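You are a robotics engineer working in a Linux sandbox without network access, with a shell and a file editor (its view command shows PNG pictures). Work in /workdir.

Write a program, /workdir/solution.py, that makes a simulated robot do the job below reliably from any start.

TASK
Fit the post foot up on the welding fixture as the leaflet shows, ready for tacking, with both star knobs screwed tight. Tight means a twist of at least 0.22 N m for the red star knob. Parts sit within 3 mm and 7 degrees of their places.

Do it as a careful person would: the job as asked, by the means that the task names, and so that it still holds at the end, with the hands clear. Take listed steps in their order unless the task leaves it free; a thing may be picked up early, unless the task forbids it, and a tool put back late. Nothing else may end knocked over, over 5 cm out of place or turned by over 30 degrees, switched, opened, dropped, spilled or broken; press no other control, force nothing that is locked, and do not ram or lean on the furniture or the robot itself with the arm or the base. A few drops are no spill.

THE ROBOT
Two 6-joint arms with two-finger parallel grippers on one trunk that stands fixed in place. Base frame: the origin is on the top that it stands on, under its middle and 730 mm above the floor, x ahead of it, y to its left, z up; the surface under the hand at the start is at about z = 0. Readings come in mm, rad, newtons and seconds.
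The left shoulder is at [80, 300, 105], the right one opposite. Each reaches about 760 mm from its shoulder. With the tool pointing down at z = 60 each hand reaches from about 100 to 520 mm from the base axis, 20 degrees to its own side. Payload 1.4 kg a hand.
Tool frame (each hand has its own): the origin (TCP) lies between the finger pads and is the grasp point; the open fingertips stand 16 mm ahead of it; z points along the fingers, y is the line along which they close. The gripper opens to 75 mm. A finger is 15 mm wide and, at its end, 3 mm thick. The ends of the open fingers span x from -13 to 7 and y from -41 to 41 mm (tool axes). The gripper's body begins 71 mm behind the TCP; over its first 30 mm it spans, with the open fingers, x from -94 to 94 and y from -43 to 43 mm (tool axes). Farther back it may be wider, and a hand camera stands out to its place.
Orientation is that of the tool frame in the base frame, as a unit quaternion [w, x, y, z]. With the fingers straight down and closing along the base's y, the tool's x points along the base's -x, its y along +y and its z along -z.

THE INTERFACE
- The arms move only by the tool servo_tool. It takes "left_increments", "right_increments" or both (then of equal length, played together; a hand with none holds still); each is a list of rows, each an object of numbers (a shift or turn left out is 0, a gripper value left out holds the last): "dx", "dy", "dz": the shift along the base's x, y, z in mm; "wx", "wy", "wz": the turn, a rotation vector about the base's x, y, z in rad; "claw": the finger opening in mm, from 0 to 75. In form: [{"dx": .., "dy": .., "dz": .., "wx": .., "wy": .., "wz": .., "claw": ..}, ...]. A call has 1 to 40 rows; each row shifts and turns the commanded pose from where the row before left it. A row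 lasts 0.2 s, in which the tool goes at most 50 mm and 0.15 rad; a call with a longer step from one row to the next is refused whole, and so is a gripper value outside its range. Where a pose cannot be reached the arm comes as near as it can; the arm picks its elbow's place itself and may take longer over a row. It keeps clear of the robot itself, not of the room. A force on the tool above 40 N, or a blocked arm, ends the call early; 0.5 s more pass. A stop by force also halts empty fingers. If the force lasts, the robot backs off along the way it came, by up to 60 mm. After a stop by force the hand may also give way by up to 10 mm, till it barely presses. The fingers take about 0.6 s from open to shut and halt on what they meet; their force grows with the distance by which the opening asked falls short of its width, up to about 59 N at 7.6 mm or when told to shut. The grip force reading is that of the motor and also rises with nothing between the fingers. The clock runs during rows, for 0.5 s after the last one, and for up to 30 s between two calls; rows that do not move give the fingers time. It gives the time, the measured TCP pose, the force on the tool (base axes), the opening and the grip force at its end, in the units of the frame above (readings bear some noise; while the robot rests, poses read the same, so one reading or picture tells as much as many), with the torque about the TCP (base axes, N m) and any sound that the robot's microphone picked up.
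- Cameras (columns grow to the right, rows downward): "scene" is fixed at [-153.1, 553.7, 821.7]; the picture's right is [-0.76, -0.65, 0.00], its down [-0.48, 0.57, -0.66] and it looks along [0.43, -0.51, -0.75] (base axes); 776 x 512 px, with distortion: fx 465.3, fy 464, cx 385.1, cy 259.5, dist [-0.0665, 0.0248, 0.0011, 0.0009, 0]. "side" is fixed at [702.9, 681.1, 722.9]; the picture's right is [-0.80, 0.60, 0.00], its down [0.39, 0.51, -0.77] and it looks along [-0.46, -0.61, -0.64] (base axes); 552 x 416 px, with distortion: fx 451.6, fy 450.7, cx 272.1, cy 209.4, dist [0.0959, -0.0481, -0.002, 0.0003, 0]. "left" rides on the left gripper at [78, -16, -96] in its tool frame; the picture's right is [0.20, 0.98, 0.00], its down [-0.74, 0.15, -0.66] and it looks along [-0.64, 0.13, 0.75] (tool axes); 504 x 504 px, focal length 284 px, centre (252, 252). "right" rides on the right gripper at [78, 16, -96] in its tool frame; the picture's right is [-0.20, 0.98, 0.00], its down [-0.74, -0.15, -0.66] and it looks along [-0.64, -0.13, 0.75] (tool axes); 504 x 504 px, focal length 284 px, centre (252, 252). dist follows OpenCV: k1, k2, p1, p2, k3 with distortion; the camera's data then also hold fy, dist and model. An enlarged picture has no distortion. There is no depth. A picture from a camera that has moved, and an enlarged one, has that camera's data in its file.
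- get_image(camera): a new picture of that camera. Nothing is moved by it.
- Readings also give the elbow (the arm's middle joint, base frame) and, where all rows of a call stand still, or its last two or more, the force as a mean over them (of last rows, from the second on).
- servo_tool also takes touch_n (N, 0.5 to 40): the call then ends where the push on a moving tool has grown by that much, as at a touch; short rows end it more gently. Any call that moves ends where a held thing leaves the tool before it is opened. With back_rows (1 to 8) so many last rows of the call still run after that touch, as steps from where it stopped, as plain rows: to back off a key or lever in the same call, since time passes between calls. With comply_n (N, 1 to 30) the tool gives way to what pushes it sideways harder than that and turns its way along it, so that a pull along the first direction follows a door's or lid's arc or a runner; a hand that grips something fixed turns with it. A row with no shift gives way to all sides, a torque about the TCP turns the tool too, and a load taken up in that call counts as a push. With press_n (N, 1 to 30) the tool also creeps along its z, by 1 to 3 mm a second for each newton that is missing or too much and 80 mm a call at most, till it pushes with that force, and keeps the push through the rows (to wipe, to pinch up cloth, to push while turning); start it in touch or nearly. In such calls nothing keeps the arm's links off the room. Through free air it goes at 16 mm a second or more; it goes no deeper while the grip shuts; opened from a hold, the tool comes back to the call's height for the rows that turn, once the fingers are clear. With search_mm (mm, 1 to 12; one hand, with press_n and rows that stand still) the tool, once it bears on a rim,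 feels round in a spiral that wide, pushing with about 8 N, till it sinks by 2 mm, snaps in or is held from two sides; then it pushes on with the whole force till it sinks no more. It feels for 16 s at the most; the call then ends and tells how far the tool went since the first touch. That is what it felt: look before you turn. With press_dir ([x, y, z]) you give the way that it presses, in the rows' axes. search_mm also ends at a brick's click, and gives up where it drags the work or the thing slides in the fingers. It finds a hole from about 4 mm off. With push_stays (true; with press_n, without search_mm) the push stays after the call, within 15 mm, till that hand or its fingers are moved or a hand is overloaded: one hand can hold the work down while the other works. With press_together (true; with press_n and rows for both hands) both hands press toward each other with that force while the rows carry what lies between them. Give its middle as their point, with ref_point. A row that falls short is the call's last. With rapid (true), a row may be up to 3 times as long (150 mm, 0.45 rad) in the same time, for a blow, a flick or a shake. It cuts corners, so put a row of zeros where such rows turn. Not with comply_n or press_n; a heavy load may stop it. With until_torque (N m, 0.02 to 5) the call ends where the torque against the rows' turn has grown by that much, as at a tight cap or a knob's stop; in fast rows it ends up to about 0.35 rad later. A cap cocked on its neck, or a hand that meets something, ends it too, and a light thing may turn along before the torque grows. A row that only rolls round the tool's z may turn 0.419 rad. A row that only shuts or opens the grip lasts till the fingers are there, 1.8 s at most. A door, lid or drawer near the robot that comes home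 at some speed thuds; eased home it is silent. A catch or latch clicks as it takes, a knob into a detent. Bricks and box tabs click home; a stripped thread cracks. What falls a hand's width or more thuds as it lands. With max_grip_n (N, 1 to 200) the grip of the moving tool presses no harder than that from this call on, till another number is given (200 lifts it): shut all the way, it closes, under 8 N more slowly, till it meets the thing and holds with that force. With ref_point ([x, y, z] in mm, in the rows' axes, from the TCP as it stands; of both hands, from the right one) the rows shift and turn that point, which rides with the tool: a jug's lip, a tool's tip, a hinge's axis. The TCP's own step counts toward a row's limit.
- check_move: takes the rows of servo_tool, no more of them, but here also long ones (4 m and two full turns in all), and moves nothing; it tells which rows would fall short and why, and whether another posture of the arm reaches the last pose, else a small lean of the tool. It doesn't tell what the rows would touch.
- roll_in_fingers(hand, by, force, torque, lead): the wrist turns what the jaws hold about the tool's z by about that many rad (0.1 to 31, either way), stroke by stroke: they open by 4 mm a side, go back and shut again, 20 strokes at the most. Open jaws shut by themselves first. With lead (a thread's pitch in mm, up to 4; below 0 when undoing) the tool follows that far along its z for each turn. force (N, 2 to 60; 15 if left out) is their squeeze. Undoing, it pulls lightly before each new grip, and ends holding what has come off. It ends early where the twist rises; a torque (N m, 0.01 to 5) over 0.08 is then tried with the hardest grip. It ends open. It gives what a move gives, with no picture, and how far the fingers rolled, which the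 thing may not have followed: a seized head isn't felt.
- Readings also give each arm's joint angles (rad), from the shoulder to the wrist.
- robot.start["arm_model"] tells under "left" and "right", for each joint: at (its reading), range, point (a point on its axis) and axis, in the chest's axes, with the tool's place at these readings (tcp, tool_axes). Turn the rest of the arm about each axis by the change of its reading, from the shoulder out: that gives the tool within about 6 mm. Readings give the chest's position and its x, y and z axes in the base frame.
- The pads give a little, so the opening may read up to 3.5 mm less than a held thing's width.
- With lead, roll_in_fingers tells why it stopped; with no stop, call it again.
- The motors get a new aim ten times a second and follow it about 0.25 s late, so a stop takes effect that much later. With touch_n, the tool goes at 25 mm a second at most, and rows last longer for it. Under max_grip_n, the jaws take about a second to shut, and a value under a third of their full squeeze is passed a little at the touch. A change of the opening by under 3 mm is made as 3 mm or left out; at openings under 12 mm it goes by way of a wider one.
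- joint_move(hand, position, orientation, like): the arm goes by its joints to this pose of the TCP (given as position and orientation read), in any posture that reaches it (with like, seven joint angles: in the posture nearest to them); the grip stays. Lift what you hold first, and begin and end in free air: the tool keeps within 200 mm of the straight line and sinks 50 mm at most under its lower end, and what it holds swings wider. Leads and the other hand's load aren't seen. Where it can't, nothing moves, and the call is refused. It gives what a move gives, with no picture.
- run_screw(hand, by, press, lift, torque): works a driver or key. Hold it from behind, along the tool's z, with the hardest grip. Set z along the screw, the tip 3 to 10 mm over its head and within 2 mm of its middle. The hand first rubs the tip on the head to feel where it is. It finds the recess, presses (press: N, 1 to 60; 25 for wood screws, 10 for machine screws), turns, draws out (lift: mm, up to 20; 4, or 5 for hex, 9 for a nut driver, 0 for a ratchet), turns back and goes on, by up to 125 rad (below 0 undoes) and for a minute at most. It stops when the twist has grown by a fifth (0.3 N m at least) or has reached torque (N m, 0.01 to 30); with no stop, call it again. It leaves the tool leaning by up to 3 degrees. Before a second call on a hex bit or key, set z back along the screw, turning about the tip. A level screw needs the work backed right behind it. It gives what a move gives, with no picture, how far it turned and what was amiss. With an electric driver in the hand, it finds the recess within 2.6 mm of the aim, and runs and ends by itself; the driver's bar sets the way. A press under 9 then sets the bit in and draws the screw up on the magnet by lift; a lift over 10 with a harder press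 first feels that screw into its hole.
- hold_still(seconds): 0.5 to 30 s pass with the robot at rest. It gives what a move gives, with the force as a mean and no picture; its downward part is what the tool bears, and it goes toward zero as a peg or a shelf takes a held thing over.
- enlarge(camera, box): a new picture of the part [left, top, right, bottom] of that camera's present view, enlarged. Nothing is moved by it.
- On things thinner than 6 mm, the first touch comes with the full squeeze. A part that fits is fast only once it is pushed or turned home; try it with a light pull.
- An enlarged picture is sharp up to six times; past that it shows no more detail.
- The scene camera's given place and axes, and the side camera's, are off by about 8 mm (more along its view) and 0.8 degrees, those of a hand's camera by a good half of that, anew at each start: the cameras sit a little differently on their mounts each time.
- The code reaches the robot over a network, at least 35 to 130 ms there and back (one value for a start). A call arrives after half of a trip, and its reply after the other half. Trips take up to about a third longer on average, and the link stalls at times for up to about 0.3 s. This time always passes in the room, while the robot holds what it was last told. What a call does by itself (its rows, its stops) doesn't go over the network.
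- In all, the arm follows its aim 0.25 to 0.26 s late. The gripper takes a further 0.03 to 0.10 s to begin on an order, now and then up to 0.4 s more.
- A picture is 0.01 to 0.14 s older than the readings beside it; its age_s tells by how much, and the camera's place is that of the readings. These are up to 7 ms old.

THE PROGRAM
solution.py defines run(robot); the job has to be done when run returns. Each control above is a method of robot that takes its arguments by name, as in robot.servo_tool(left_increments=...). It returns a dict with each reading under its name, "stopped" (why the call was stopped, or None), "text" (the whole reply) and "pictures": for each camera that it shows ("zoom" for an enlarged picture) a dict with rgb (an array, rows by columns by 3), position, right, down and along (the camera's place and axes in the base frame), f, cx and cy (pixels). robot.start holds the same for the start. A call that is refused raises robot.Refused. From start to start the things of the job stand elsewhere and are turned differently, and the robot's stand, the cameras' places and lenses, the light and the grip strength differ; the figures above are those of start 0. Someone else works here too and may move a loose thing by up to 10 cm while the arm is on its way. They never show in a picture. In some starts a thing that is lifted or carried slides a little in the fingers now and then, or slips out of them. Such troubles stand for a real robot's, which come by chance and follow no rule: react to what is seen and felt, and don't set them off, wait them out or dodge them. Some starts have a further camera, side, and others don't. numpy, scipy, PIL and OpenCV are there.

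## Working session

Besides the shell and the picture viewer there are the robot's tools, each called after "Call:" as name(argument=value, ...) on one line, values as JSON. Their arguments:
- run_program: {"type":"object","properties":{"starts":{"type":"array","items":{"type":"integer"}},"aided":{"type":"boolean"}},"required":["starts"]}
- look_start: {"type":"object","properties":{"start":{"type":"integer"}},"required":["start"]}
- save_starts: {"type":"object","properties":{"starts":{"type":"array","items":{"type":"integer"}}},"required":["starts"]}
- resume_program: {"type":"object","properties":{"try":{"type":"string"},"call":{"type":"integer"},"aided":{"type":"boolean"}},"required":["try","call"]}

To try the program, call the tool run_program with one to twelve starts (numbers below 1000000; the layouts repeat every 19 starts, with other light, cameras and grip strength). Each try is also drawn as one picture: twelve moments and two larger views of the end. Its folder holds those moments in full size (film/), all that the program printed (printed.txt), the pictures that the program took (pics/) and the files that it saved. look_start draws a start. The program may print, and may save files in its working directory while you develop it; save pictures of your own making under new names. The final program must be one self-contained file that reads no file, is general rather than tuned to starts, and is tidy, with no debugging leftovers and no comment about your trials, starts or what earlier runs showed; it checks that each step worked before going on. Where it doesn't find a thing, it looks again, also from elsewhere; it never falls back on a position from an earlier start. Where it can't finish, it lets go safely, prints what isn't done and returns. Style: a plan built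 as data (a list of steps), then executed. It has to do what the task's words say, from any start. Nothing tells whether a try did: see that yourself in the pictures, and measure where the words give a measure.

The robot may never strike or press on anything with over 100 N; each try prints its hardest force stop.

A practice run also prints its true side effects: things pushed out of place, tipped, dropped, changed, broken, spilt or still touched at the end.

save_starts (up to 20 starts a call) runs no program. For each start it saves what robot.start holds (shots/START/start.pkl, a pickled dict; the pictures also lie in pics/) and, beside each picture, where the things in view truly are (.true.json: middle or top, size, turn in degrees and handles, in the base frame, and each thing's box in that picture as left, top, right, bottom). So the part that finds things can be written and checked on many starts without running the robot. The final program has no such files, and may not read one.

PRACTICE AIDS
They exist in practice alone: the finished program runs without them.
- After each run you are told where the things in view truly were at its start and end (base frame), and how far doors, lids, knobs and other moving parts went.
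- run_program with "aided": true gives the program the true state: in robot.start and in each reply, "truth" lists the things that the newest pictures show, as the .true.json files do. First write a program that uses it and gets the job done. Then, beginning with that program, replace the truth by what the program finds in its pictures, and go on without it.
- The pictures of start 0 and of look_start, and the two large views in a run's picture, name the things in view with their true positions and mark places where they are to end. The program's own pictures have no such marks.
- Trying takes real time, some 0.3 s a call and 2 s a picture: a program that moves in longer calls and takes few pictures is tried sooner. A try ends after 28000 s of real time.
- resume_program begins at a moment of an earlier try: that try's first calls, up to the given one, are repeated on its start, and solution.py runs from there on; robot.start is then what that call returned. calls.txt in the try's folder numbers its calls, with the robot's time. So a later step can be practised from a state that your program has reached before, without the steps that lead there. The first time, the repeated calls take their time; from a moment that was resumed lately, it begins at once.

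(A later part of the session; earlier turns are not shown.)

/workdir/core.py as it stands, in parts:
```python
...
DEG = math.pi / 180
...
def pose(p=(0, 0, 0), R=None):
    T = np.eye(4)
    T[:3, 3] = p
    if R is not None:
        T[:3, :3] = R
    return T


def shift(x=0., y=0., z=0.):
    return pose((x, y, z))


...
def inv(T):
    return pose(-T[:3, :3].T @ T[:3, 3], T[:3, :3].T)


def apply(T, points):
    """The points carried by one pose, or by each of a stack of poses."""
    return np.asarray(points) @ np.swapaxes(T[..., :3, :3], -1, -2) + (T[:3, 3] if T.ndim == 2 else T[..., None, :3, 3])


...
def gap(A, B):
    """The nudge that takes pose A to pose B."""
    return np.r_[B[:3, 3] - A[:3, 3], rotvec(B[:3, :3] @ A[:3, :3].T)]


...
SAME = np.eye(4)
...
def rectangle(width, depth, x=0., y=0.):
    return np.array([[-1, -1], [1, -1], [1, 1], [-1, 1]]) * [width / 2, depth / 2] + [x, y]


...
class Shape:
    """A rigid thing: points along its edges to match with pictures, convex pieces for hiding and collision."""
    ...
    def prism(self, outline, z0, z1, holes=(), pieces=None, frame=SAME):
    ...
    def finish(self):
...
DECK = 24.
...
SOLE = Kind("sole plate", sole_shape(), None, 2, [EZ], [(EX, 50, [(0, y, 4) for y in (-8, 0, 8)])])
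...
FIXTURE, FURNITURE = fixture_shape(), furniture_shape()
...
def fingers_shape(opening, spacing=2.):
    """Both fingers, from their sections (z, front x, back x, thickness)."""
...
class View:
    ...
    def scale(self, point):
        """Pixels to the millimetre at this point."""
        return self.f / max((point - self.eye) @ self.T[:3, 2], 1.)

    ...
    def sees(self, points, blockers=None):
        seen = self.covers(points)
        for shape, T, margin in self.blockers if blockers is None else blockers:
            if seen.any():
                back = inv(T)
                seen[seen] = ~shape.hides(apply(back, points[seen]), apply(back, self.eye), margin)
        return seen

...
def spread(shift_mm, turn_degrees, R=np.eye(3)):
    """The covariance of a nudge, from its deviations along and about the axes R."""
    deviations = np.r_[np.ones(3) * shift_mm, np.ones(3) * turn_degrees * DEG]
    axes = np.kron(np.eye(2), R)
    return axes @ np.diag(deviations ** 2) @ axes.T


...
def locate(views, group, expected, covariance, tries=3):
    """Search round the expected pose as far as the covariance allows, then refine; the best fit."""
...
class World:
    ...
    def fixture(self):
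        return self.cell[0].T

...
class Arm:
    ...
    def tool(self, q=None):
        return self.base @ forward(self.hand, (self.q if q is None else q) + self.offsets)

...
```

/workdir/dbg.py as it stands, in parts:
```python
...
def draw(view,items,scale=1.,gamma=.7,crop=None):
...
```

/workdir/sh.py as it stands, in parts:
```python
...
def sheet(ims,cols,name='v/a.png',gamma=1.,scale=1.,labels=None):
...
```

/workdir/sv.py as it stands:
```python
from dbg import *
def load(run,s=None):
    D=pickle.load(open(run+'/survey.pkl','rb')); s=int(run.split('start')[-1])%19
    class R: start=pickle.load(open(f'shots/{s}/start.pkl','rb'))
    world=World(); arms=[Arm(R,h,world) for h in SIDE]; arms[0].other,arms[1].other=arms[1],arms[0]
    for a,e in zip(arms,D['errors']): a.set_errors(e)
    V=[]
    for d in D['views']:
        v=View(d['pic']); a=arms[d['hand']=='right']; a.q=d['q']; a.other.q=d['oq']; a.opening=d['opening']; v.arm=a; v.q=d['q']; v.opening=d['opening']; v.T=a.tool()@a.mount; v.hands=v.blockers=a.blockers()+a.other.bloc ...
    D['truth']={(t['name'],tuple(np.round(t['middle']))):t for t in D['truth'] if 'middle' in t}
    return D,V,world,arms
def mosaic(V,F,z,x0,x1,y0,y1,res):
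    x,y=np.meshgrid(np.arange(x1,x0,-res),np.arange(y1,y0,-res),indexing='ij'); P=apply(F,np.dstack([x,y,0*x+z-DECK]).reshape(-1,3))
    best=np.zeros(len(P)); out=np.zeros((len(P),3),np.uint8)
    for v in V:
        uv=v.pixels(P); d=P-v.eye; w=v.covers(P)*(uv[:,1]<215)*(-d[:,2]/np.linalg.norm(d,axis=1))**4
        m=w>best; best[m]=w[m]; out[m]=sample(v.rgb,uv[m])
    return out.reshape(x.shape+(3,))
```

Call:
run_program(starts=[0,3,5,7,8,9,10,11,13,15,16,17], aided=true)

```text
start 0: the program ran to its end; ended at 340 s after 96 calls; force stops 0; side effects: none; picture: runs/014_start0/film.png
truly, at the start (base frame, mm): slotted sole plate middle [420.0, -320.0, 18.0], turned -90.0 degrees; crown plate middle [420.0, -460.0, 17.0], turned -90.0 degrees; socket pipe middle [402.0, -62.0, 43.0], turned -85.0 degrees; rest bar middle [190.0, 440.0, 14.0], turned -87.0 degrees; locating pin middle [576.0, 173.0, 24.0], turned -176.0 degrees; heel post middle [397.0, 32.0, 21.0], turned 91.0 degrees; clamp strap middle [485.0, 299.0, 6.0], turned -63.0 degrees; gusset plate middle [272.0, -479.0, 31.0], turned -90.0 degrees; cheek plate middle [272.0, -330.0, 40.0], turned -90.0 degrees; web plate middle [272.0, -408.0, 36.0], turned -90.0 degrees; rest bar middle [99.0, 24.0, 14.0], turned 115.0 degrees; locating pin middle [150.0, 321.0, 24.0], turned 100.0 degrees; heel post middle [364.0, 427.0, 21.0], turned 104.0 degrees; clamp strap middle [163.0, 111.0, 6.0], turned -154.0 degrees; gusset plate middle [328.0, -479.0, 31.0], turned -90.0 degrees; cheek plate middle [328.0, -330.0, 40.0], turned -90.0 degrees
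truly, at the end (base frame, mm): slotted sole plate middle [420.0, -320.0, 18.0], turned -90.0 degrees; crown plate middle [420.0, -460.0, 17.0], turned -90.0 degrees; socket pipe middle [402.0, -62.0, 43.0], turned -85.0 degrees; rest bar middle [190.0, 440.0, 14.0], turned -87.0 degrees; locating pin middle [576.0, 173.0, 24.0], turned -176.0 degrees; heel post middle [397.0, 32.0, 21.0], turned 91.0 degrees; clamp strap middle [485.0, 299.0, 6.0], turned -63.0 degrees; gusset plate middle [272.0, -479.0, 31.0], turned -90.0 degrees; cheek plate middle [272.0, -330.0, 40.0], turned -90.0 degrees; web plate middle [272.0, -408.0, 36.0], turned -90.0 degrees; rest bar middle [99.0, 24.0, 14.0], turned 115.0 degrees; locating pin middle [150.0, 321.0, 24.0], turned 100.0 degrees; heel post middle [364.0, 427.0, 21.0], turned 104.0 degrees; clamp strap middle [163.0, 111.0, 6.0], turned -154.0 degrees; gusset plate middle [328.0, -479.0, 31.0], turned -90.0 degrees; cheek plate middle [328.0, -330.0, 40.0], turned -90.0 degrees
fixture [310.05 -79.44  24.     0.     0.    -3.51] 2 14.919094800949097
left 9 [ 0.7 -2.7 -3. ] [ 0.3 -1.2 -0.4  0.7 -0.  -1.1 -0.2  6.5] [ 1.6  0.6 -1.4] 79.78354668617249
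right 15 [-0.2  4.3 -3.2] [-0.1 -0.4  0.1  0.2 -0.4  0.3  1.6 -3.4] [-3.8  3.8 -2.4] 134.60786843299866
fixture [305.66 -65.76  24.     0.     0.    -0.27] 31 19 237.65579652786255 5.327261739

start 3: the program ran to its end; ended at 319 s after 91 calls; force stops 0; side effects: none; picture: runs/014_start3/film.png
truly, at the start (base frame, mm): slotted sole plate middle [370.0, -70.0, 18.0], turned -90.0 degrees; crown plate middle [371.0, -208.0, 17.0], turned -86.0 degrees; socket pipe middle [348.0, 94.0, 43.0], turned -59.0 degrees; rest bar middle [428.0, 346.0, 14.0], turned -17.0 degrees; locating pin middle [83.0, 500.0, 24.0], turned 79.0 degrees; heel post middle [470.0, 588.0, 21.0], turned -78.0 degrees; clamp strap middle [332.0, 541.0, 8.0], turned -113.0 degrees; gusset plate middle [222.0, -229.0, 31.0], turned -90.0 degrees; cheek plate middle [222.0, -80.0, 40.0], turned -90.0 degrees; web plate middle [222.0, -158.0, 36.0], turned -90.0 degrees; rest bar middle [160.0, 554.0, 17.0], turned 81.0 degrees; locating pin middle [423.0, 564.0, 24.0], turned -130.0 degrees; heel post middle [412.0, 513.0, 21.0], turned -7.0 degrees; clamp strap middle [125.0, 408.0, 6.0], turned -22.0 degrees; gusset plate middle [278.0, -229.0, 31.0], turned -90.0 degrees; cheek plate middle [278.0, -80.0, 40.0], turned -90.0 degrees
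truly, at the end (base frame, mm): slotted sole plate middle [370.0, -70.0, 18.0], turned -90.0 degrees; crown plate middle [371.0, -208.0, 17.0], turned -86.0 degrees; socket pipe middle [348.0, 94.0, 43.0], turned -59.0 degrees; rest bar middle [428.0, 346.0, 14.0], turned -17.0 degrees; locating pin middle [83.0, 500.0, 24.0], turned 79.0 degrees; heel post middle [470.0, 588.0, 21.0], turned -78.0 degrees; clamp strap middle [332.0, 541.0, 8.0], turned -113.0 degrees; gusset plate middle [222.0, -229.0, 31.0], turned -90.0 degrees; cheek plate middle [222.0, -80.0, 40.0], turned -90.0 degrees; web plate middle [222.0, -158.0, 36.0], turned -90.0 degrees; rest bar middle [160.0, 554.0, 17.0], turned 81.0 degrees; locating pin middle [423.0, 564.0, 24.0], turned -130.0 degrees; heel post middle [412.0, 513.0, 21.0], turned -7.0 degrees; clamp strap middle [125.0, 408.0, 6.0], turned -22.0 degrees; gusset plate middle [278.0, -229.0, 31.0], turned -90.0 degrees; cheek plate middle [278.0, -80.0, 40.0], turned -90.0 degrees
fixture [252.34 179.    24.     0.     0.    -0.67] 1 11.195055961608887
left 7 [ 0.4 -0.2 -5.8] [ 0.2 -0.5  0.   0.1  0.2  3.1  0.9 -0.2] [ 3.7 -1.6 -2.7] 71.94021606445312
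right 14 [-2.3 -1.4 -2.8] [-0.5 -0.7  0.5  0.3 -0.1  0.5 -0.2  1.9] [ 4.9  2.7 -1.7] 141.95440793037415
fixture [244.79 187.78  24.     0.     0.     0.59] 29 24 227.02388501167297 4.971344979

start 5: the program ran to its end; ended at 327 s after 94 calls; force stops 0; side effects: none; picture: runs/014_start5/film.png
truly, at the start (base frame, mm): slotted sole plate middle [420.0, -420.0, 18.0], turned -90.0 degrees; crown plate middle [420.0, -560.0, 17.0], turned -90.0 degrees; socket pipe middle [473.0, -139.0, 43.0], turned -96.0 degrees; rest bar middle [381.0, 300.0, 14.0], turned 54.0 degrees; locating pin middle [96.0, 95.0, 24.0], turned -121.0 degrees; heel post middle [276.0, 325.0, 21.0], turned -127.0 degrees; clamp strap middle [421.0, 196.0, 10.0], turned -8.0 degrees; gusset plate middle [272.0, -579.0, 31.0], turned -90.0 degrees; cheek plate middle [272.0, -430.0, 40.0], turned -90.0 degrees; web plate middle [272.0, -508.0, 36.0], turned -90.0 degrees; rest bar middle [110.0, 26.0, 14.0], turned -116.0 degrees; locating pin middle [88.0, -106.0, 24.0], turned 78.0 degrees; heel post middle [443.0, -76.0, 21.0], turned 58.0 degrees; clamp strap middle [487.0, 6.0, 6.0], turned -78.0 degrees; gusset plate middle [328.0, -579.0, 31.0], turned -90.0 degrees; cheek plate middle [328.0, -430.0, 40.0], turned -90.0 degrees
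truly, at the end (base frame, mm): slotted sole plate middle [420.0, -420.0, 18.0], turned -90.0 degrees; crown plate middle [420.0, -560.0, 17.0], turned -90.0 degrees; socket pipe middle [473.0, -139.0, 43.0], turned -96.0 degrees; rest bar middle [381.0, 300.0, 14.0], turned 54.0 degrees; locating pin middle [96.0, 95.0, 24.0], turned -121.0 degrees; heel post middle [276.0, 325.0, 21.0], turned -127.0 degrees; clamp strap middle [421.0, 196.0, 10.0], turned -8.0 degrees; cheek plate middle [272.0, -430.0, 40.0], turned -90.0 degrees; rest bar middle [110.0, 26.0, 14.0], turned -116.0 degrees; locating pin middle [88.0, -106.0, 24.0], turned 78.0 degrees; heel post middle [443.0, -76.0, 21.0], turned 58.0 degrees; clamp strap middle [487.0, 6.0, 6.0], turned -78.0 degrees; cheek plate middle [328.0, -430.0, 40.0], turned -90.0 degrees; red star knob middle [557.0, 55.0, 12.0], turned 141.0 degrees; red star knob middle [422.0, -257.0, 12.0], turned 107.0 degrees; post foot leaflet middle [653.0, -200.0, 133.0], turned -90.0 degrees
fixture [ 292.1  -169.31   24.      0.      0.     -6.08] 2 15.057675838470459
left 9 [ 1.2  1.5 -4.8] [ 0.1 -0.9  0.3  0.4  0.2  3.5  0.8 -3.8] [1.  4.4 2.6] 82.61384654045105
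right 15 [ 0.7  0.1 -7.4] [-0.3 -0.6 -0.5  0.3  0.1  4.5 -0.6 -6.8] [-0.4 -0.5  0.6] 149.9307041168213
fixture [ 286.6  -169.52   24.      0.      0.     -0.09] 28 22 245.81240129470825 4.961510337

start 7: the program ran to its end; ended at 392 s after 111 calls; force stops 0; side effects: none; picture: runs/014_start7/film.png
truly, at the start (base frame, mm): slotted sole plate middle [420.0, -220.0, 18.0], turned -90.0 degrees; crown plate middle [411.0, -356.0, 17.0], turned -90.0 degrees; socket pipe middle [472.0, 53.0, 43.0], turned -115.0 degrees; rest bar middle [371.0, 559.0, 14.0], turned 46.0 degrees; locating pin middle [298.0, 253.0, 31.0], turned -36.0 degrees; heel post middle [144.0, -10.0, 21.0], turned -118.0 degrees; clamp strap middle [473.0, 448.0, 6.0], turned 141.0 degrees; gusset plate middle [272.0, -379.0, 31.0], turned -90.0 degrees; cheek plate middle [272.0, -230.0, 40.0], turned -90.0 degrees; web plate middle [272.0, -308.0, 36.0], turned -90.0 degrees; rest bar middle [211.0, 334.0, 17.0], turned 68.0 degrees; locating pin middle [398.0, 492.0, 24.0], turned 17.0 degrees; heel post middle [213.0, 164.0, 21.0], turned -45.0 degrees; clamp strap middle [473.0, 128.0, 6.0], turned 112.0 degrees; gusset plate middle [328.0, -379.0, 31.0], turned -90.0 degrees; cheek plate middle [328.0, -230.0, 40.0], turned -90.0 degrees
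truly, at the end (base frame, mm): slotted sole plate middle [420.0, -220.0, 18.0], turned -90.0 degrees; crown plate middle [411.0, -356.0, 17.0], turned -90.0 degrees; socket pipe middle [472.0, 53.0, 43.0], turned -115.0 degrees; rest bar middle [371.0, 559.0, 14.0], turned 46.0 degrees; locating pin middle [298.0, 253.0, 31.0], turned -36.0 degrees; heel post middle [144.0, -10.0, 21.0], turned -118.0 degrees; clamp strap middle [473.0, 448.0, 6.0], turned 141.0 degrees; gusset plate middle [272.0, -379.0, 31.0], turned -90.0 degrees; cheek plate middle [272.0, -230.0, 40.0], turned -90.0 degrees; web plate middle [272.0, -308.0, 36.0], turned -90.0 degrees; rest bar middle [211.0, 334.0, 17.0], turned 68.0 degrees; locating pin middle [398.0, 492.0, 24.0], turned 17.0 degrees; heel post middle [213.0, 164.0, 21.0], turned -45.0 degrees; clamp strap middle [473.0, 128.0, 6.0], turned 112.0 degrees; gusset plate middle [328.0, -379.0, 31.0], turned -90.0 degrees; cheek plate middle [328.0, -230.0, 40.0], turned -90.0 degrees
fixture [314.38  21.55  24.     0.     0.    -1.83] 6 44.13438272476196
left 13 [ 2.4 -2.1 -4.2] [ 0.2 -0.2  0.5 -0.3  0.2  1.6  0.1  0.2] [-1.7  1.5  0.4] 113.21964120864868
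right 19 [-3.3  0.1 -5. ] [-0.4 -0.5  1.1  0.2 -0.9 -1.   0.5 -1.7] [-2.2  0.5 -6.3] 165.67399430274963
fixture [303.92  37.95  24.     0.     0.     0.76] 35 20 271.3144209384918 5.293263093

start 8: the program ran to its end; ended at 341 s after 99 calls; force stops 0; side effects: none; picture: runs/014_start8/film.png
truly, at the start (base frame, mm): slotted sole plate middle [420.0, -320.0, 18.0], turned -90.0 degrees; crown plate middle [424.0, -459.0, 17.0], turned -93.0 degrees; socket pipe middle [450.0, -173.0, 43.0], turned -60.0 degrees; rest bar middle [445.0, 142.0, 8.0], turned 178.0 degrees; locating pin middle [194.0, 235.0, 24.0], turned 173.0 degrees; heel post middle [104.0, 112.0, 21.0], turned 152.0 degrees; clamp strap middle [470.0, 323.0, 6.0], turned -33.0 degrees; gusset plate middle [272.0, -479.0, 31.0], turned -90.0 degrees; cheek plate middle [272.0, -330.0, 40.0], turned -90.0 degrees; web plate middle [272.0, -408.0, 36.0], turned -90.0 degrees; rest bar middle [556.0, 270.0, 14.0], turned 169.0 degrees; locating pin middle [387.0, 190.0, 24.0], turned -131.0 degrees; heel post middle [394.0, 408.0, 21.0], turned 21.0 degrees; clamp strap middle [490.0, 46.0, 6.0], turned 98.0 degrees; gusset plate middle [328.0, -479.0, 31.0], turned -90.0 degrees; cheek plate middle [328.0, -330.0, 40.0], turned -90.0 degrees
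truly, at the end (base frame, mm): slotted sole plate middle [420.0, -320.0, 18.0], turned -90.0 degrees; crown plate middle [424.0, -459.0, 17.0], turned -93.0 degrees; socket pipe middle [450.0, -173.0, 43.0], turned -60.0 degrees; rest bar middle [445.0, 142.0, 8.0], turned 178.0 degrees; locating pin middle [194.0, 235.0, 24.0], turned 173.0 degrees; heel post middle [104.0, 112.0, 21.0], turned 152.0 degrees; clamp strap middle [470.0, 323.0, 6.0], turned -33.0 degrees; gusset plate middle [272.0, -479.0, 31.0], turned -90.0 degrees; cheek plate middle [272.0, -330.0, 40.0], turned -90.0 degrees; web plate middle [272.0, -408.0, 36.0], turned -90.0 degrees; rest bar middle [556.0, 270.0, 14.0], turned 169.0 degrees; locating pin middle [387.0, 190.0, 24.0], turned -131.0 degrees; heel post middle [394.0, 408.0, 21.0], turned 21.0 degrees; clamp strap middle [490.0, 46.0, 6.0], turned 98.0 degrees; gusset plate middle [328.0, -479.0, 31.0], turned -90.0 degrees; cheek plate middle [328.0, -330.0, 40.0], turned -90.0 degrees
fixture [308.09 -69.69  24.     0.     0.    -1.66] 2 14.339969635009766
left 9 [-0.2 -0.2 -2.7] [ 0.3 -0.  -0.3 -0.2 -0.4 -0.3 -0.1 -0.5] [ 0.6 -0.3  0.2] 85.9908230304718
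right 15 [ 2.4  0.4 -3.4] [-0.2 -1.1 -0.9  0.7 -0.1  1.3 -0.7 -2.3] [ 0.3  3.1 -1.8] 145.5307264328003
fixture [302.88 -68.46  24.     0.     0.    -0.52] 31 20 246.09324717521667 4.906295634

start 9: the program ran to its end; ended at 326 s after 94 calls; force stops 0; side effects: none; picture: runs/014_start9/film.png
truly, at the start (base frame, mm): slotted sole plate middle [420.0, -420.0, 18.0], turned -90.0 degrees; crown plate middle [416.0, -566.0, 17.0], turned -93.0 degrees; socket pipe middle [476.0, -223.0, 43.0], turned -104.0 degrees; rest bar middle [389.0, 154.0, 15.0], turned 175.0 degrees; locating pin middle [460.0, 336.0, 24.0], turned 98.0 degrees; heel post middle [111.0, -178.0, 21.0], turned -157.0 degrees; clamp strap middle [488.0, 76.0, 6.0], turned -13.0 degrees; gusset plate middle [272.0, -579.0, 31.0], turned -90.0 degrees; cheek plate middle [272.0, -430.0, 40.0], turned -90.0 degrees; web plate middle [272.0, -508.0, 36.0], turned -90.0 degrees; rest bar middle [187.0, 50.0, 14.0], turned -102.0 degrees; locating pin middle [112.0, 107.0, 24.0], turned -87.0 degrees; heel post middle [433.0, -160.0, 21.0], turned 141.0 degrees; clamp strap middle [454.0, 201.0, 6.0], turned -63.0 degrees; gusset plate middle [328.0, -579.0, 31.0], turned -90.0 degrees; cheek plate middle [328.0, -430.0, 40.0], turned -90.0 degrees
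truly, at the end (base frame, mm): slotted sole plate middle [420.0, -420.0, 18.0], turned -90.0 degrees; crown plate middle [416.0, -566.0, 17.0], turned -93.0 degrees; socket pipe middle [476.0, -223.0, 43.0], turned -104.0 degrees; rest bar middle [389.0, 154.0, 15.0], turned 175.0 degrees; locating pin middle [460.0, 336.0, 24.0], turned 98.0 degrees; heel post middle [111.0, -178.0, 21.0], turned -157.0 degrees; clamp strap middle [488.0, 76.0, 6.0], turned -13.0 degrees; gusset plate middle [272.0, -579.0, 31.0], turned -90.0 degrees; cheek plate middle [272.0, -430.0, 40.0], turned -90.0 degrees; web plate middle [272.0, -508.0, 36.0], turned -90.0 degrees; rest bar middle [187.0, 50.0, 14.0], turned -102.0 degrees; locating pin middle [112.0, 107.0, 24.0], turned -87.0 degrees; heel post middle [433.0, -160.0, 21.0], turned 141.0 degrees; clamp strap middle [454.0, 201.0, 6.0], turned -63.0 degrees; gusset plate middle [328.0, -579.0, 31.0], turned -90.0 degrees; cheek plate middle [328.0, -430.0, 40.0], turned -90.0 degrees
fixture [ 296.   -160.58   24.      0.      0.      1.72] 2 13.481586694717407
left 9 [-3.7  2.2 -4.1] [ 0.3 -0.8 -1.2  0.7 -1.  -4.   0.4 -5. ] [-2.5  1.4 -1.1] 80.92850041389465
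right 15 [ 5.2 -2.2 -3.3] [-0.2 -1.  -1.4  0.6  0.2  2.7  1.5  1.8] [-1.9 -3.2 -6.1] 139.58753180503845
fixture [ 302.   -174.41   24.      0.      0.     -1.98] 29 23 243.5463707447052 5.114476466

start 10: the program ran to its end; ended at 362 s after 99 calls; force stops 0; side effects: none; picture: runs/014_start10/film.png
truly, at the start (base frame, mm): slotted sole plate middle [420.0, -70.0, 18.0], turned -90.0 degrees; crown plate middle [420.0, -210.0, 17.0], turned -90.0 degrees; socket pipe middle [396.0, 51.0, 43.0], turned -56.0 degrees; rest bar middle [158.0, 572.0, 14.0], turned 163.0 degrees; locating pin middle [496.0, 452.0, 24.0], turned -117.0 degrees; heel post middle [452.0, 240.0, 21.0], turned 59.0 degrees; clamp strap middle [135.0, 175.0, 6.0], turned -95.0 degrees; gusset plate middle [272.0, -229.0, 31.0], turned -90.0 degrees; cheek plate middle [272.0, -80.0, 40.0], turned -90.0 degrees; web plate middle [272.0, -158.0, 36.0], turned -90.0 degrees; rest bar middle [270.0, 379.0, 12.0], turned 151.0 degrees; locating pin middle [507.0, 249.0, 24.0], turned -73.0 degrees; heel post middle [491.0, 635.0, 21.0], turned 140.0 degrees; clamp strap middle [544.0, 513.0, 6.0], turned 149.0 degrees; gusset plate middle [328.0, -229.0, 31.0], turned -90.0 degrees; web plate middle [328.0, -158.0, 36.0], turned -90.0 degrees
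truly, at the end (base frame, mm): slotted sole plate middle [420.0, -70.0, 18.0], turned -90.0 degrees; crown plate middle [420.0, -210.0, 17.0], turned -90.0 degrees; socket pipe middle [396.0, 51.0, 43.0], turned -56.0 degrees; rest bar middle [158.0, 572.0, 14.0], turned 163.0 degrees; locating pin middle [496.0, 452.0, 24.0], turned -117.0 degrees; heel post middle [452.0, 240.0, 21.0], turned 59.0 degrees; clamp strap middle [135.0, 175.0, 6.0], turned -95.0 degrees; gusset plate middle [272.0, -229.0, 31.0], turned -90.0 degrees; cheek plate middle [272.0, -80.0, 40.0], turned -90.0 degrees; web plate middle [272.0, -158.0, 36.0], turned -90.0 degrees; rest bar middle [270.0, 379.0, 12.0], turned 151.0 degrees; locating pin middle [507.0, 249.0, 24.0], turned -73.0 degrees; heel post middle [491.0, 635.0, 21.0], turned 140.0 degrees; clamp strap middle [544.0, 513.0, 6.0], turned 149.0 degrees; gusset plate middle [328.0, -229.0, 31.0], turned -90.0 degrees; cheek plate middle [328.0, -80.0, 40.0], turned -90.0 degrees
fixture [303.   177.52  24.     0.     0.    -1.83] 1 8.486876010894775
left 7 [-0.1 -0.2 -2.7] [ 0.  -1.1 -0.1  0.7  0.2  0.3 -0.6 -1.8] [-2.9  5.8  6.2] 71.13116717338562
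right 14 [ 1.4  0.8 -6.3] [-0.3 -0.6 -0.4  0.4 -0.5  2.7  0.6 -2.7] [-5.8 -6.1  7. ] 140.72980380058289
fixture [299.28 181.61  24.     0.     0.    -0.43] 30 26 262.99367666244507 5.031574526

start 11: the program ran to its end; ended at 367 s after 100 calls; force stops 0; side effects: none; picture: runs/014_start11/film.png
truly, at the start (base frame, mm): slotted sole plate middle [420.0, -420.0, 18.0], turned -90.0 degrees; crown plate middle [420.0, -560.0, 17.0], turned -90.0 degrees; socket pipe middle [513.0, -156.0, 43.0], turned -84.0 degrees; rest bar middle [124.0, 139.0, 14.0], turned -145.0 degrees; locating pin middle [404.0, 281.0, 10.0], turned 81.0 degrees; heel post middle [442.0, -35.0, 21.0], turned 136.0 degrees; clamp strap middle [153.0, 322.0, 6.0], turned -76.0 degrees; gusset plate middle [272.0, -579.0, 31.0], turned -90.0 degrees; cheek plate middle [272.0, -430.0, 40.0], turned -90.0 degrees; web plate middle [272.0, -508.0, 36.0], turned -90.0 degrees; rest bar middle [511.0, 205.0, 14.0], turned 121.0 degrees; locating pin middle [500.0, -91.0, 24.0], turned 180.0 degrees; heel post middle [186.0, 32.0, 21.0], turned -82.0 degrees; clamp strap middle [145.0, -31.0, 6.0], turned 65.0 degrees; gusset plate middle [328.0, -579.0, 31.0], turned -90.0 degrees; cheek plate middle [328.0, -430.0, 40.0], turned -90.0 degrees
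truly, at the end (base frame, mm): slotted sole plate middle [420.0, -420.0, 18.0], turned -90.0 degrees; crown plate middle [420.0, -560.0, 17.0], turned -90.0 degrees; socket pipe middle [513.0, -156.0, 43.0], turned -84.0 degrees; rest bar middle [124.0, 139.0, 14.0], turned -145.0 degrees; locating pin middle [404.0, 281.0, 10.0], turned 81.0 degrees; heel post middle [442.0, -35.0, 21.0], turned 136.0 degrees; clamp strap middle [153.0, 322.0, 6.0], turned -76.0 degrees; gusset plate middle [272.0, -579.0, 31.0], turned -90.0 degrees; cheek plate middle [272.0, -430.0, 40.0], turned -90.0 degrees; web plate middle [272.0, -508.0, 36.0], turned -90.0 degrees; rest bar middle [511.0, 205.0, 14.0], turned 121.0 degrees; locating pin middle [500.0, -91.0, 24.0], turned 180.0 degrees; heel post middle [186.0, 32.0, 21.0], turned -82.0 degrees; clamp strap middle [145.0, -31.0, 6.0], turned 65.0 degrees; gusset plate middle [328.0, -579.0, 31.0], turned -90.0 degrees; cheek plate middle [328.0, -430.0, 40.0], turned -90.0 degrees
fixture [ 295.76 -159.77   24.      0.      0.      0.78] 2 13.89724326133728
left 9 [-0.9  1.4 -2.5] [ 0.2 -0.7 -0.1  0.7 -0.5  1.6 -0.4 -1.7] [ 1.4  1.1 -3.8] 85.95934700965881
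right 15 [ 2.5 -1.9 -7.1] [-0.2 -0.6 -0.7  0.3 -0.   3.9 -0.7  0.4] [-3.1 -0.2  0.1] 154.4895224571228
fixture [ 292.04 -166.72   24.      0.      0.     -0.49] 30 25 272.85247254371643 5.055011059

start 13: the program ran to its end; ended at 335 s after 99 calls; force stops 0; side effects: none; picture: runs/014_start13/film.png
truly, at the start (base frame, mm): slotted sole plate middle [420.0, -220.0, 18.0], turned -90.0 degrees; crown plate middle [419.0, -366.0, 17.0], turned -91.0 degrees; socket pipe middle [400.0, 3.0, 43.0], turned -76.0 degrees; rest bar middle [380.0, 537.0, 14.0], turned 63.0 degrees; locating pin middle [566.0, 361.0, 24.0], turned 22.0 degrees; heel post middle [360.0, 225.0, 10.0], turned 68.0 degrees; clamp strap middle [583.0, 203.0, 6.0], turned 122.0 degrees; gusset plate middle [272.0, -379.0, 31.0], turned -90.0 degrees; cheek plate middle [272.0, -230.0, 40.0], turned -90.0 degrees; web plate middle [272.0, -308.0, 36.0], turned -90.0 degrees; rest bar middle [493.0, 369.0, 14.0], turned 124.0 degrees; locating pin middle [191.0, 314.0, 24.0], turned 28.0 degrees; heel post middle [133.0, 160.0, 21.0], turned -127.0 degrees; clamp strap middle [139.0, 77.0, 6.0], turned -124.0 degrees; gusset plate middle [328.0, -379.0, 31.0], turned -90.0 degrees; cheek plate middle [328.0, -230.0, 40.0], turned -90.0 degrees
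truly, at the end (base frame, mm): slotted sole plate middle [420.0, -220.0, 18.0], turned -90.0 degrees; crown plate middle [419.0, -366.0, 17.0], turned -91.0 degrees; socket pipe middle [400.0, 3.0, 43.0], turned -76.0 degrees; rest bar middle [380.0, 537.0, 14.0], turned 63.0 degrees; locating pin middle [566.0, 361.0, 24.0], turned 22.0 degrees; heel post middle [360.0, 225.0, 10.0], turned 68.0 degrees; clamp strap middle [583.0, 203.0, 6.0], turned 122.0 degrees; gusset plate middle [272.0, -379.0, 31.0], turned -90.0 degrees; cheek plate middle [272.0, -230.0, 40.0], turned -90.0 degrees; web plate middle [272.0, -308.0, 36.0], turned -90.0 degrees; rest bar middle [493.0, 369.0, 14.0], turned 124.0 degrees; locating pin middle [191.0, 314.0, 24.0], turned 28.0 degrees; heel post middle [133.0, 160.0, 21.0], turned -127.0 degrees; clamp strap middle [139.0, 77.0, 6.0], turned -124.0 degrees; gusset plate middle [328.0, -379.0, 31.0], turned -90.0 degrees; cheek plate middle [328.0, -230.0, 40.0], turned -90.0 degrees
fixture [311.85  42.91  24.     0.     0.    -1.2 ] 1 7.096493721008301
left 7 [-0.5  0.6 -1.8] [ 0.2  0.   0.  -0.3 -0.5 -3.9  1.4 -0.4] [-4.3 -1.9 -2.2] 68.13008761405945
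right 14 [ 4.8 -0.3 -5.3] [-0.  -1.7 -1.6  1.4 -0.4  2.7  1.6  2.3] [ 3.   2.6 -0.5] 135.61904335021973
fixture [308.71  25.62  24.     0.     0.    -2.02] 32 22 258.1214804649353 5.367854025

start 15: the program ran to its end; ended at 369 s after 106 calls; force stops 0; side effects: none; picture: runs/014_start15/film.png
truly, at the start (base frame, mm): slotted sole plate middle [420.0, -220.0, 18.0], turned -90.0 degrees; crown plate middle [420.0, -360.0, 17.0], turned -90.0 degrees; socket pipe middle [430.0, -24.0, 43.0], turned -68.0 degrees; rest bar middle [363.0, 529.0, 14.0], turned -174.0 degrees; locating pin middle [167.0, 5.0, 24.0], turned 127.0 degrees; heel post middle [215.0, 126.0, 21.0], turned -56.0 degrees; clamp strap middle [468.0, 278.0, 6.0], turned 112.0 degrees; gusset plate middle [272.0, -379.0, 31.0], turned -90.0 degrees; cheek plate middle [272.0, -230.0, 40.0], turned -90.0 degrees; web plate middle [272.0, -308.0, 36.0], turned -90.0 degrees; rest bar middle [263.0, 215.0, 16.0], turned -91.0 degrees; locating pin middle [227.0, 244.0, 10.0], turned -63.0 degrees; heel post middle [456.0, 233.0, 10.0], turned 113.0 degrees; clamp strap middle [510.0, 454.0, 6.0], turned 11.0 degrees; gusset plate middle [328.0, -379.0, 31.0], turned -90.0 degrees; cheek plate middle [328.0, -230.0, 40.0], turned -90.0 degrees
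truly, at the end (base frame, mm): slotted sole plate middle [420.0, -220.0, 18.0], turned -90.0 degrees; crown plate middle [420.0, -360.0, 17.0], turned -90.0 degrees; socket pipe middle [430.0, -24.0, 43.0], turned -68.0 degrees; rest bar middle [363.0, 529.0, 14.0], turned -174.0 degrees; locating pin middle [167.0, 5.0, 24.0], turned 127.0 degrees; heel post middle [215.0, 126.0, 21.0], turned -56.0 degrees; clamp strap middle [468.0, 278.0, 6.0], turned 112.0 degrees; gusset plate middle [272.0, -379.0, 31.0], turned -90.0 degrees; cheek plate middle [272.0, -230.0, 40.0], turned -90.0 degrees; web plate middle [272.0, -308.0, 36.0], turned -90.0 degrees; rest bar middle [263.0, 215.0, 16.0], turned -91.0 degrees; locating pin middle [227.0, 244.0, 10.0], turned -63.0 degrees; heel post middle [456.0, 233.0, 10.0], turned 113.0 degrees; clamp strap middle [510.0, 454.0, 6.0], turned 11.0 degrees; gusset plate middle [328.0, -379.0, 31.0], turned -90.0 degrees; cheek plate middle [328.0, -230.0, 40.0], turned -90.0 degrees
fixture [313.96  30.45  24.     0.     0.    -1.81] 6 44.18172574043274
left 13 [-0.4  0.3 -1.1] [ 0.1 -0.7 -0.3  0.3 -0.2 -2.3  0.  -1.2] [-2.9  0.7 -5.4] 110.90103578567505
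right 19 [ 1.6 -1.2 -1.7] [-0.3 -1.1 -0.8  0.6  0.4 -1.5 -1.8 -2.4] [ 3.8 -2.1 -8. ] 167.17576956748962
fixture [311.67  34.1   24.     0.     0.    -0.2 ] 35 20 267.0085220336914 5.754510924

start 16: the program ran to its end; ended at 318 s after 88 calls; force stops 0; side effects: none; picture: runs/014_start16/film.png
truly, at the start (base frame, mm): slotted sole plate middle [320.0, -70.0, 18.0], turned -90.0 degrees; crown plate middle [323.0, -212.0, 17.0], turned -85.0 degrees; socket pipe middle [321.0, 130.0, 43.0], turned -71.0 degrees; rest bar middle [51.0, 458.0, 14.0], turned -137.0 degrees; locating pin middle [401.0, 447.0, 24.0], turned -17.0 degrees; heel post middle [369.0, 186.0, 21.0], turned 180.0 degrees; clamp strap middle [498.0, 428.0, 6.0], turned 171.0 degrees; gusset plate middle [172.0, -229.0, 31.0], turned -90.0 degrees; cheek plate middle [172.0, -80.0, 40.0], turned -90.0 degrees; web plate middle [172.0, -158.0, 36.0], turned -90.0 degrees; rest bar middle [130.0, 650.0, 14.0], turned 9.0 degrees; locating pin middle [322.0, 604.0, 24.0], turned 86.0 degrees; heel post middle [414.0, 248.0, 21.0], turned 29.0 degrees; clamp strap middle [320.0, 303.0, 6.0], turned -98.0 degrees; gusset plate middle [228.0, -229.0, 31.0], turned -90.0 degrees; cheek plate middle [228.0, -80.0, 40.0], turned -90.0 degrees
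truly, at the end (base frame, mm): slotted sole plate middle [320.0, -70.0, 18.0], turned -90.0 degrees; crown plate middle [323.0, -212.0, 17.0], turned -85.0 degrees; socket pipe middle [321.0, 130.0, 43.0], turned -71.0 degrees; rest bar middle [51.0, 458.0, 14.0], turned -137.0 degrees; locating pin middle [401.0, 447.0, 24.0], turned -17.0 degrees; heel post middle [369.0, 186.0, 21.0], turned 180.0 degrees; clamp strap middle [498.0, 428.0, 6.0], turned 171.0 degrees; gusset plate middle [172.0, -229.0, 31.0], turned -90.0 degrees; cheek plate middle [172.0, -80.0, 40.0], turned -90.0 degrees; web plate middle [172.0, -158.0, 36.0], turned -90.0 degrees; rest bar middle [130.0, 650.0, 14.0], turned 9.0 degrees; locating pin middle [322.0, 604.0, 24.0], turned 86.0 degrees; heel post middle [414.0, 248.0, 21.0], turned 29.0 degrees; clamp strap middle [320.0, 303.0, 6.0], turned -98.0 degrees; gusset plate middle [228.0, -229.0, 31.0], turned -90.0 degrees; cheek plate middle [228.0, -80.0, 40.0], turned -90.0 degrees
fixture [194.06 177.86  24.     0.     0.     1.43] 1 6.621757745742798
left 7 [ 0.2 -0.4 -5.1] [ 0.  -0.4 -0.   0.3 -0.4  3.3 -0.8  1.2] [-0.2  4.9 -2.6] 68.91088151931763
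right 14 [-0.6 -0.1 -2.3] [-0.3 -0.4  0.5  0.2 -0.1  2.1  0.9  0.8] [  6.    1.5 -10.4] 144.9038348197937
fixture [193.58 186.11  24.     0.     0.     0.2 ] 25 20 236.48016262054443 4.763774099

start 17: the program ran to its end; ended at 306 s after 90 calls; force stops 0; side effects: none; picture: runs/014_start17/film.png
truly, at the start (base frame, mm): slotted sole plate middle [420.0, -70.0, 18.0], turned -90.0 degrees; crown plate middle [423.0, -212.0, 17.0], turned -86.0 degrees; socket pipe middle [472.0, 201.0, 43.0], turned -127.0 degrees; rest bar middle [372.0, 396.0, 8.0], turned -7.0 degrees; locating pin middle [501.0, 477.0, 24.0], turned -75.0 degrees; heel post middle [420.0, 220.0, 21.0], turned 122.0 degrees; clamp strap middle [139.0, 421.0, 6.0], turned -111.0 degrees; gusset plate middle [272.0, -229.0, 31.0], turned -90.0 degrees; cheek plate middle [272.0, -80.0, 40.0], turned -90.0 degrees; web plate middle [272.0, -158.0, 36.0], turned -90.0 degrees; rest bar middle [487.0, 335.0, 14.0], turned 54.0 degrees; locating pin middle [461.0, 540.0, 24.0], turned -21.0 degrees; heel post middle [239.0, 406.0, 21.0], turned -79.0 degrees; clamp strap middle [356.0, 686.0, 6.0], turned 23.0 degrees; gusset plate middle [328.0, -229.0, 31.0], turned -90.0 degrees; cheek plate middle [328.0, -80.0, 40.0], turned -90.0 degrees
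truly, at the end (base frame, mm): slotted sole plate middle [420.0, -70.0, 18.0], turned -90.0 degrees; crown plate middle [423.0, -212.0, 17.0], turned -86.0 degrees; socket pipe middle [472.0, 201.0, 43.0], turned -127.0 degrees; rest bar middle [372.0, 396.0, 8.0], turned -7.0 degrees; locating pin middle [501.0, 477.0, 24.0], turned -75.0 degrees; heel post middle [420.0, 220.0, 21.0], turned 122.0 degrees; clamp strap middle [139.0, 421.0, 6.0], turned -111.0 degrees; gusset plate middle [272.0, -229.0, 31.0], turned -90.0 degrees; cheek plate middle [272.0, -80.0, 40.0], turned -90.0 degrees; web plate middle [272.0, -158.0, 36.0], turned -90.0 degrees; rest bar middle [487.0, 335.0, 14.0], turned 54.0 degrees; locating pin middle [461.0, 540.0, 24.0], turned -21.0 degrees; heel post middle [239.0, 406.0, 21.0], turned -79.0 degrees; clamp strap middle [356.0, 686.0, 6.0], turned 23.0 degrees; gusset plate middle [328.0, -229.0, 31.0], turned -90.0 degrees; cheek plate middle [328.0, -80.0, 40.0], turned -90.0 degrees
fixture [311.42 191.44  24.     0.     0.    -0.01] 1 7.143433570861816
left 7 [-0.4  0.3 -3.3] [ 0.2 -0.5  0.   0.1 -0.5 -2.4 -0.6 -0.4] [-3.8  0.7 -2.3] 65.42213344573975
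right 14 [ 1.4 -0.7 -1.8] [-0.1 -0.5 -0.2  0.7 -0.7 -0.4  1.1  2.6] [-0.1 -2.   1. ] 124.49831891059875
fixture [314.05 183.64  24.     0.     0.    -0.45] 29 25 216.90524649620056 4.596885666
```

```bash
cd /workdir; cat > o6.py <<'E'
from sv import *
def one(x0,x1,y0,y1,h,edges=True):
    s=Shape(2.); c=np.array([(x0+x1)/2,(y0+y1)/2,0]); w,l=x1-x0,y1-y0
    if edges: s.prism(rectangle(w,l),-DECK,h-DECK)
    for y in(-l/2-11,l/2+11): s.prism(rectangle(23.5,22,0,y),-DECK,3-DECK)
    return s.finish(),pose(c)
items=dict(fix=(FIXTURE,SAME),block=one(-60,40,230,440,20),strip=one(98,112,190,350,13),rack=one(-55,45,-445,-225,18),sole=(SOLE.shape,shift(115,-255,-10)))
for run in sorted(glob.glob('runs/014_*'),key=lambda r:int(r.split('start')[1])):
    D,V,w,arms=load(run); V=V[:-6]; out=[]
    for n,(sh,P) in items.items():
        T=D['F']@P; vs=sorted(V,key=lambda v:-v.sees(apply(T,sh.samples[::10,:3])).mean()*v.scale(T[:3,3]))[:4]
        f=locate(vs,[(sh,SAME)],T,spread([8,8,1],[.3,.3,2]),tries=4); d=gap(P,inv(D['F'])@f.T)
        out.append(f'{n} {f.share:.2f} {d[0]:5.1f} {d[1]:5.1f} {d[2]:4.1f} {d[5]/DEG:4.1f}')
    print(run[-3:],' | '.join(out))
E
python3 o6.py
```

```text
rt0 fix 0.83  -0.1   0.2  0.4  0.0 | block 0.78   0.1   0.3 -0.4  0.1 | strip 0.79   0.6   0.1  0.0  0.0 | rack 0.73  -0.1   0.3  0.4 -0.4 | sole 0.74   0.4  -0.6  0.7 -0.1
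rt3 fix 0.84  -0.7   0.2  0.5  0.2 | block 0.79   0.4  -0.0  0.8  0.3 | strip 0.76  -0.2   0.4  0.9 -0.1 | rack 0.72  -0.1  -0.8  0.3 -0.0 | sole 0.63  -0.0   0.6 -0.9 -0.0
rt5 fix 0.72  -1.6  -0.8  0.0 -0.0 | block 0.75  -0.2  -0.0  0.2 -0.0 | strip 0.66  -0.2   1.0  2.0 -0.1 | rack 0.69  -0.3  -0.5  0.7 -0.1 | sole 0.71  -0.8  -0.4 -0.7 -0.1
rt7 fix 0.79  -0.3  -0.3  0.4  0.0 | block 0.75   0.1  -0.0  0.6  0.1 | strip 0.76   0.7   0.1 -0.3  0.2 | rack 0.73   0.0  -0.3  0.0 -0.1 | sole 0.70   1.0   0.2 -0.7  0.1
rt8 fix 0.87  -0.2  -0.1  0.2 -0.1 | block 0.90   0.1   0.6 -0.7  0.0 | strip 0.80   0.3   0.7 -0.3 -0.0 | rack 0.76  -0.2   0.5  0.2 -0.3 | sole 0.75   0.2  -0.9  0.1 -0.1
rt9 fix 0.71  -0.6   0.1 -0.3 -0.4 | block 0.80   0.9   0.3 -0.6  0.2 | strip 0.74   0.3   0.4  1.2  0.3 | rack 0.71  -0.2  -0.0  0.5 -0.0 | sole 0.72  -0.5  -0.7  0.9  0.0
t10 fix 0.78  -1.0   0.4  0.5 -0.2 | block 0.84   0.0  -0.2  0.1 -0.0 | strip 0.79   0.2  -0.2  0.8 -0.1 | rack 0.77  -0.2   0.2 -0.5  0.0 | sole 0.71  -0.7  -0.1  0.3 -0.1
t11 fix 0.79  -0.8  -0.8  0.5  0.0 | block 0.83  -0.3   0.5 -0.2 -0.1 | strip 0.75   0.0   0.5  1.7 -0.0 | rack 0.71  -0.4   0.7  1.2 -0.1 | sole 0.76  -0.5  -0.0  0.3 -0.1
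t13 fix 0.81  -0.4  -0.2  0.5  0.0 | block 0.80  -0.3   0.5  0.4  0.3 | strip 0.76  -0.5   0.3  1.3  0.1 | rack 0.67   0.5  -0.9 -0.5  0.0 | sole 0.69  -0.0   0.7  0.1  0.2
t15 fix 0.74  -0.4  -0.3  0.6  0.0 | block 0.82  -0.1   0.2 -1.0  0.0 | strip 0.79   0.2   0.2 -0.5 -0.0 | rack 0.68  -0.3  -1.0 -1.1  0.3 | sole 0.65   0.7  -0.8 -0.3 -0.1
t16 fix 0.84  -0.5   0.0  0.2  0.0 | block 0.75   0.2  -0.3  1.2  0.1 | strip 0.67  -0.0   0.4  2.2  0.2 | rack 0.74   0.3  -1.0  0.3  0.0 | sole 0.68   0.8  -0.8 -0.3  0.1
t17 fix 0.84   0.2   0.3 -0.3  0.2 | block 0.86   0.1   0.2  0.5  0.1 | strip 0.81  -0.3  -0.2  1.2 -0.0 | rack 0.73  -0.3  -0.3  0.8 -0.1 | sole 0.78   1.0  -1.2 -1.7 -0.0
```

```bash
cd /workdir
python3 - <<'E'
from sv import *
D,V,w,arms=load('runs/014_start8')
ims=[]
for v in V[-6:-3]:
    T=v.arm.tool(v.q); v.blockers=[]; print(v.opening,v.size,v.f)
    ims.append(draw(v,[(fingers_shape(v.opening),T)],scale=.85,gamma=.45))
sheet(ims,3)
E
```

```text
75.0 [504 504] 558.9
30.0 [504 504] 558.9
8.1 [504 504] 558.9
```

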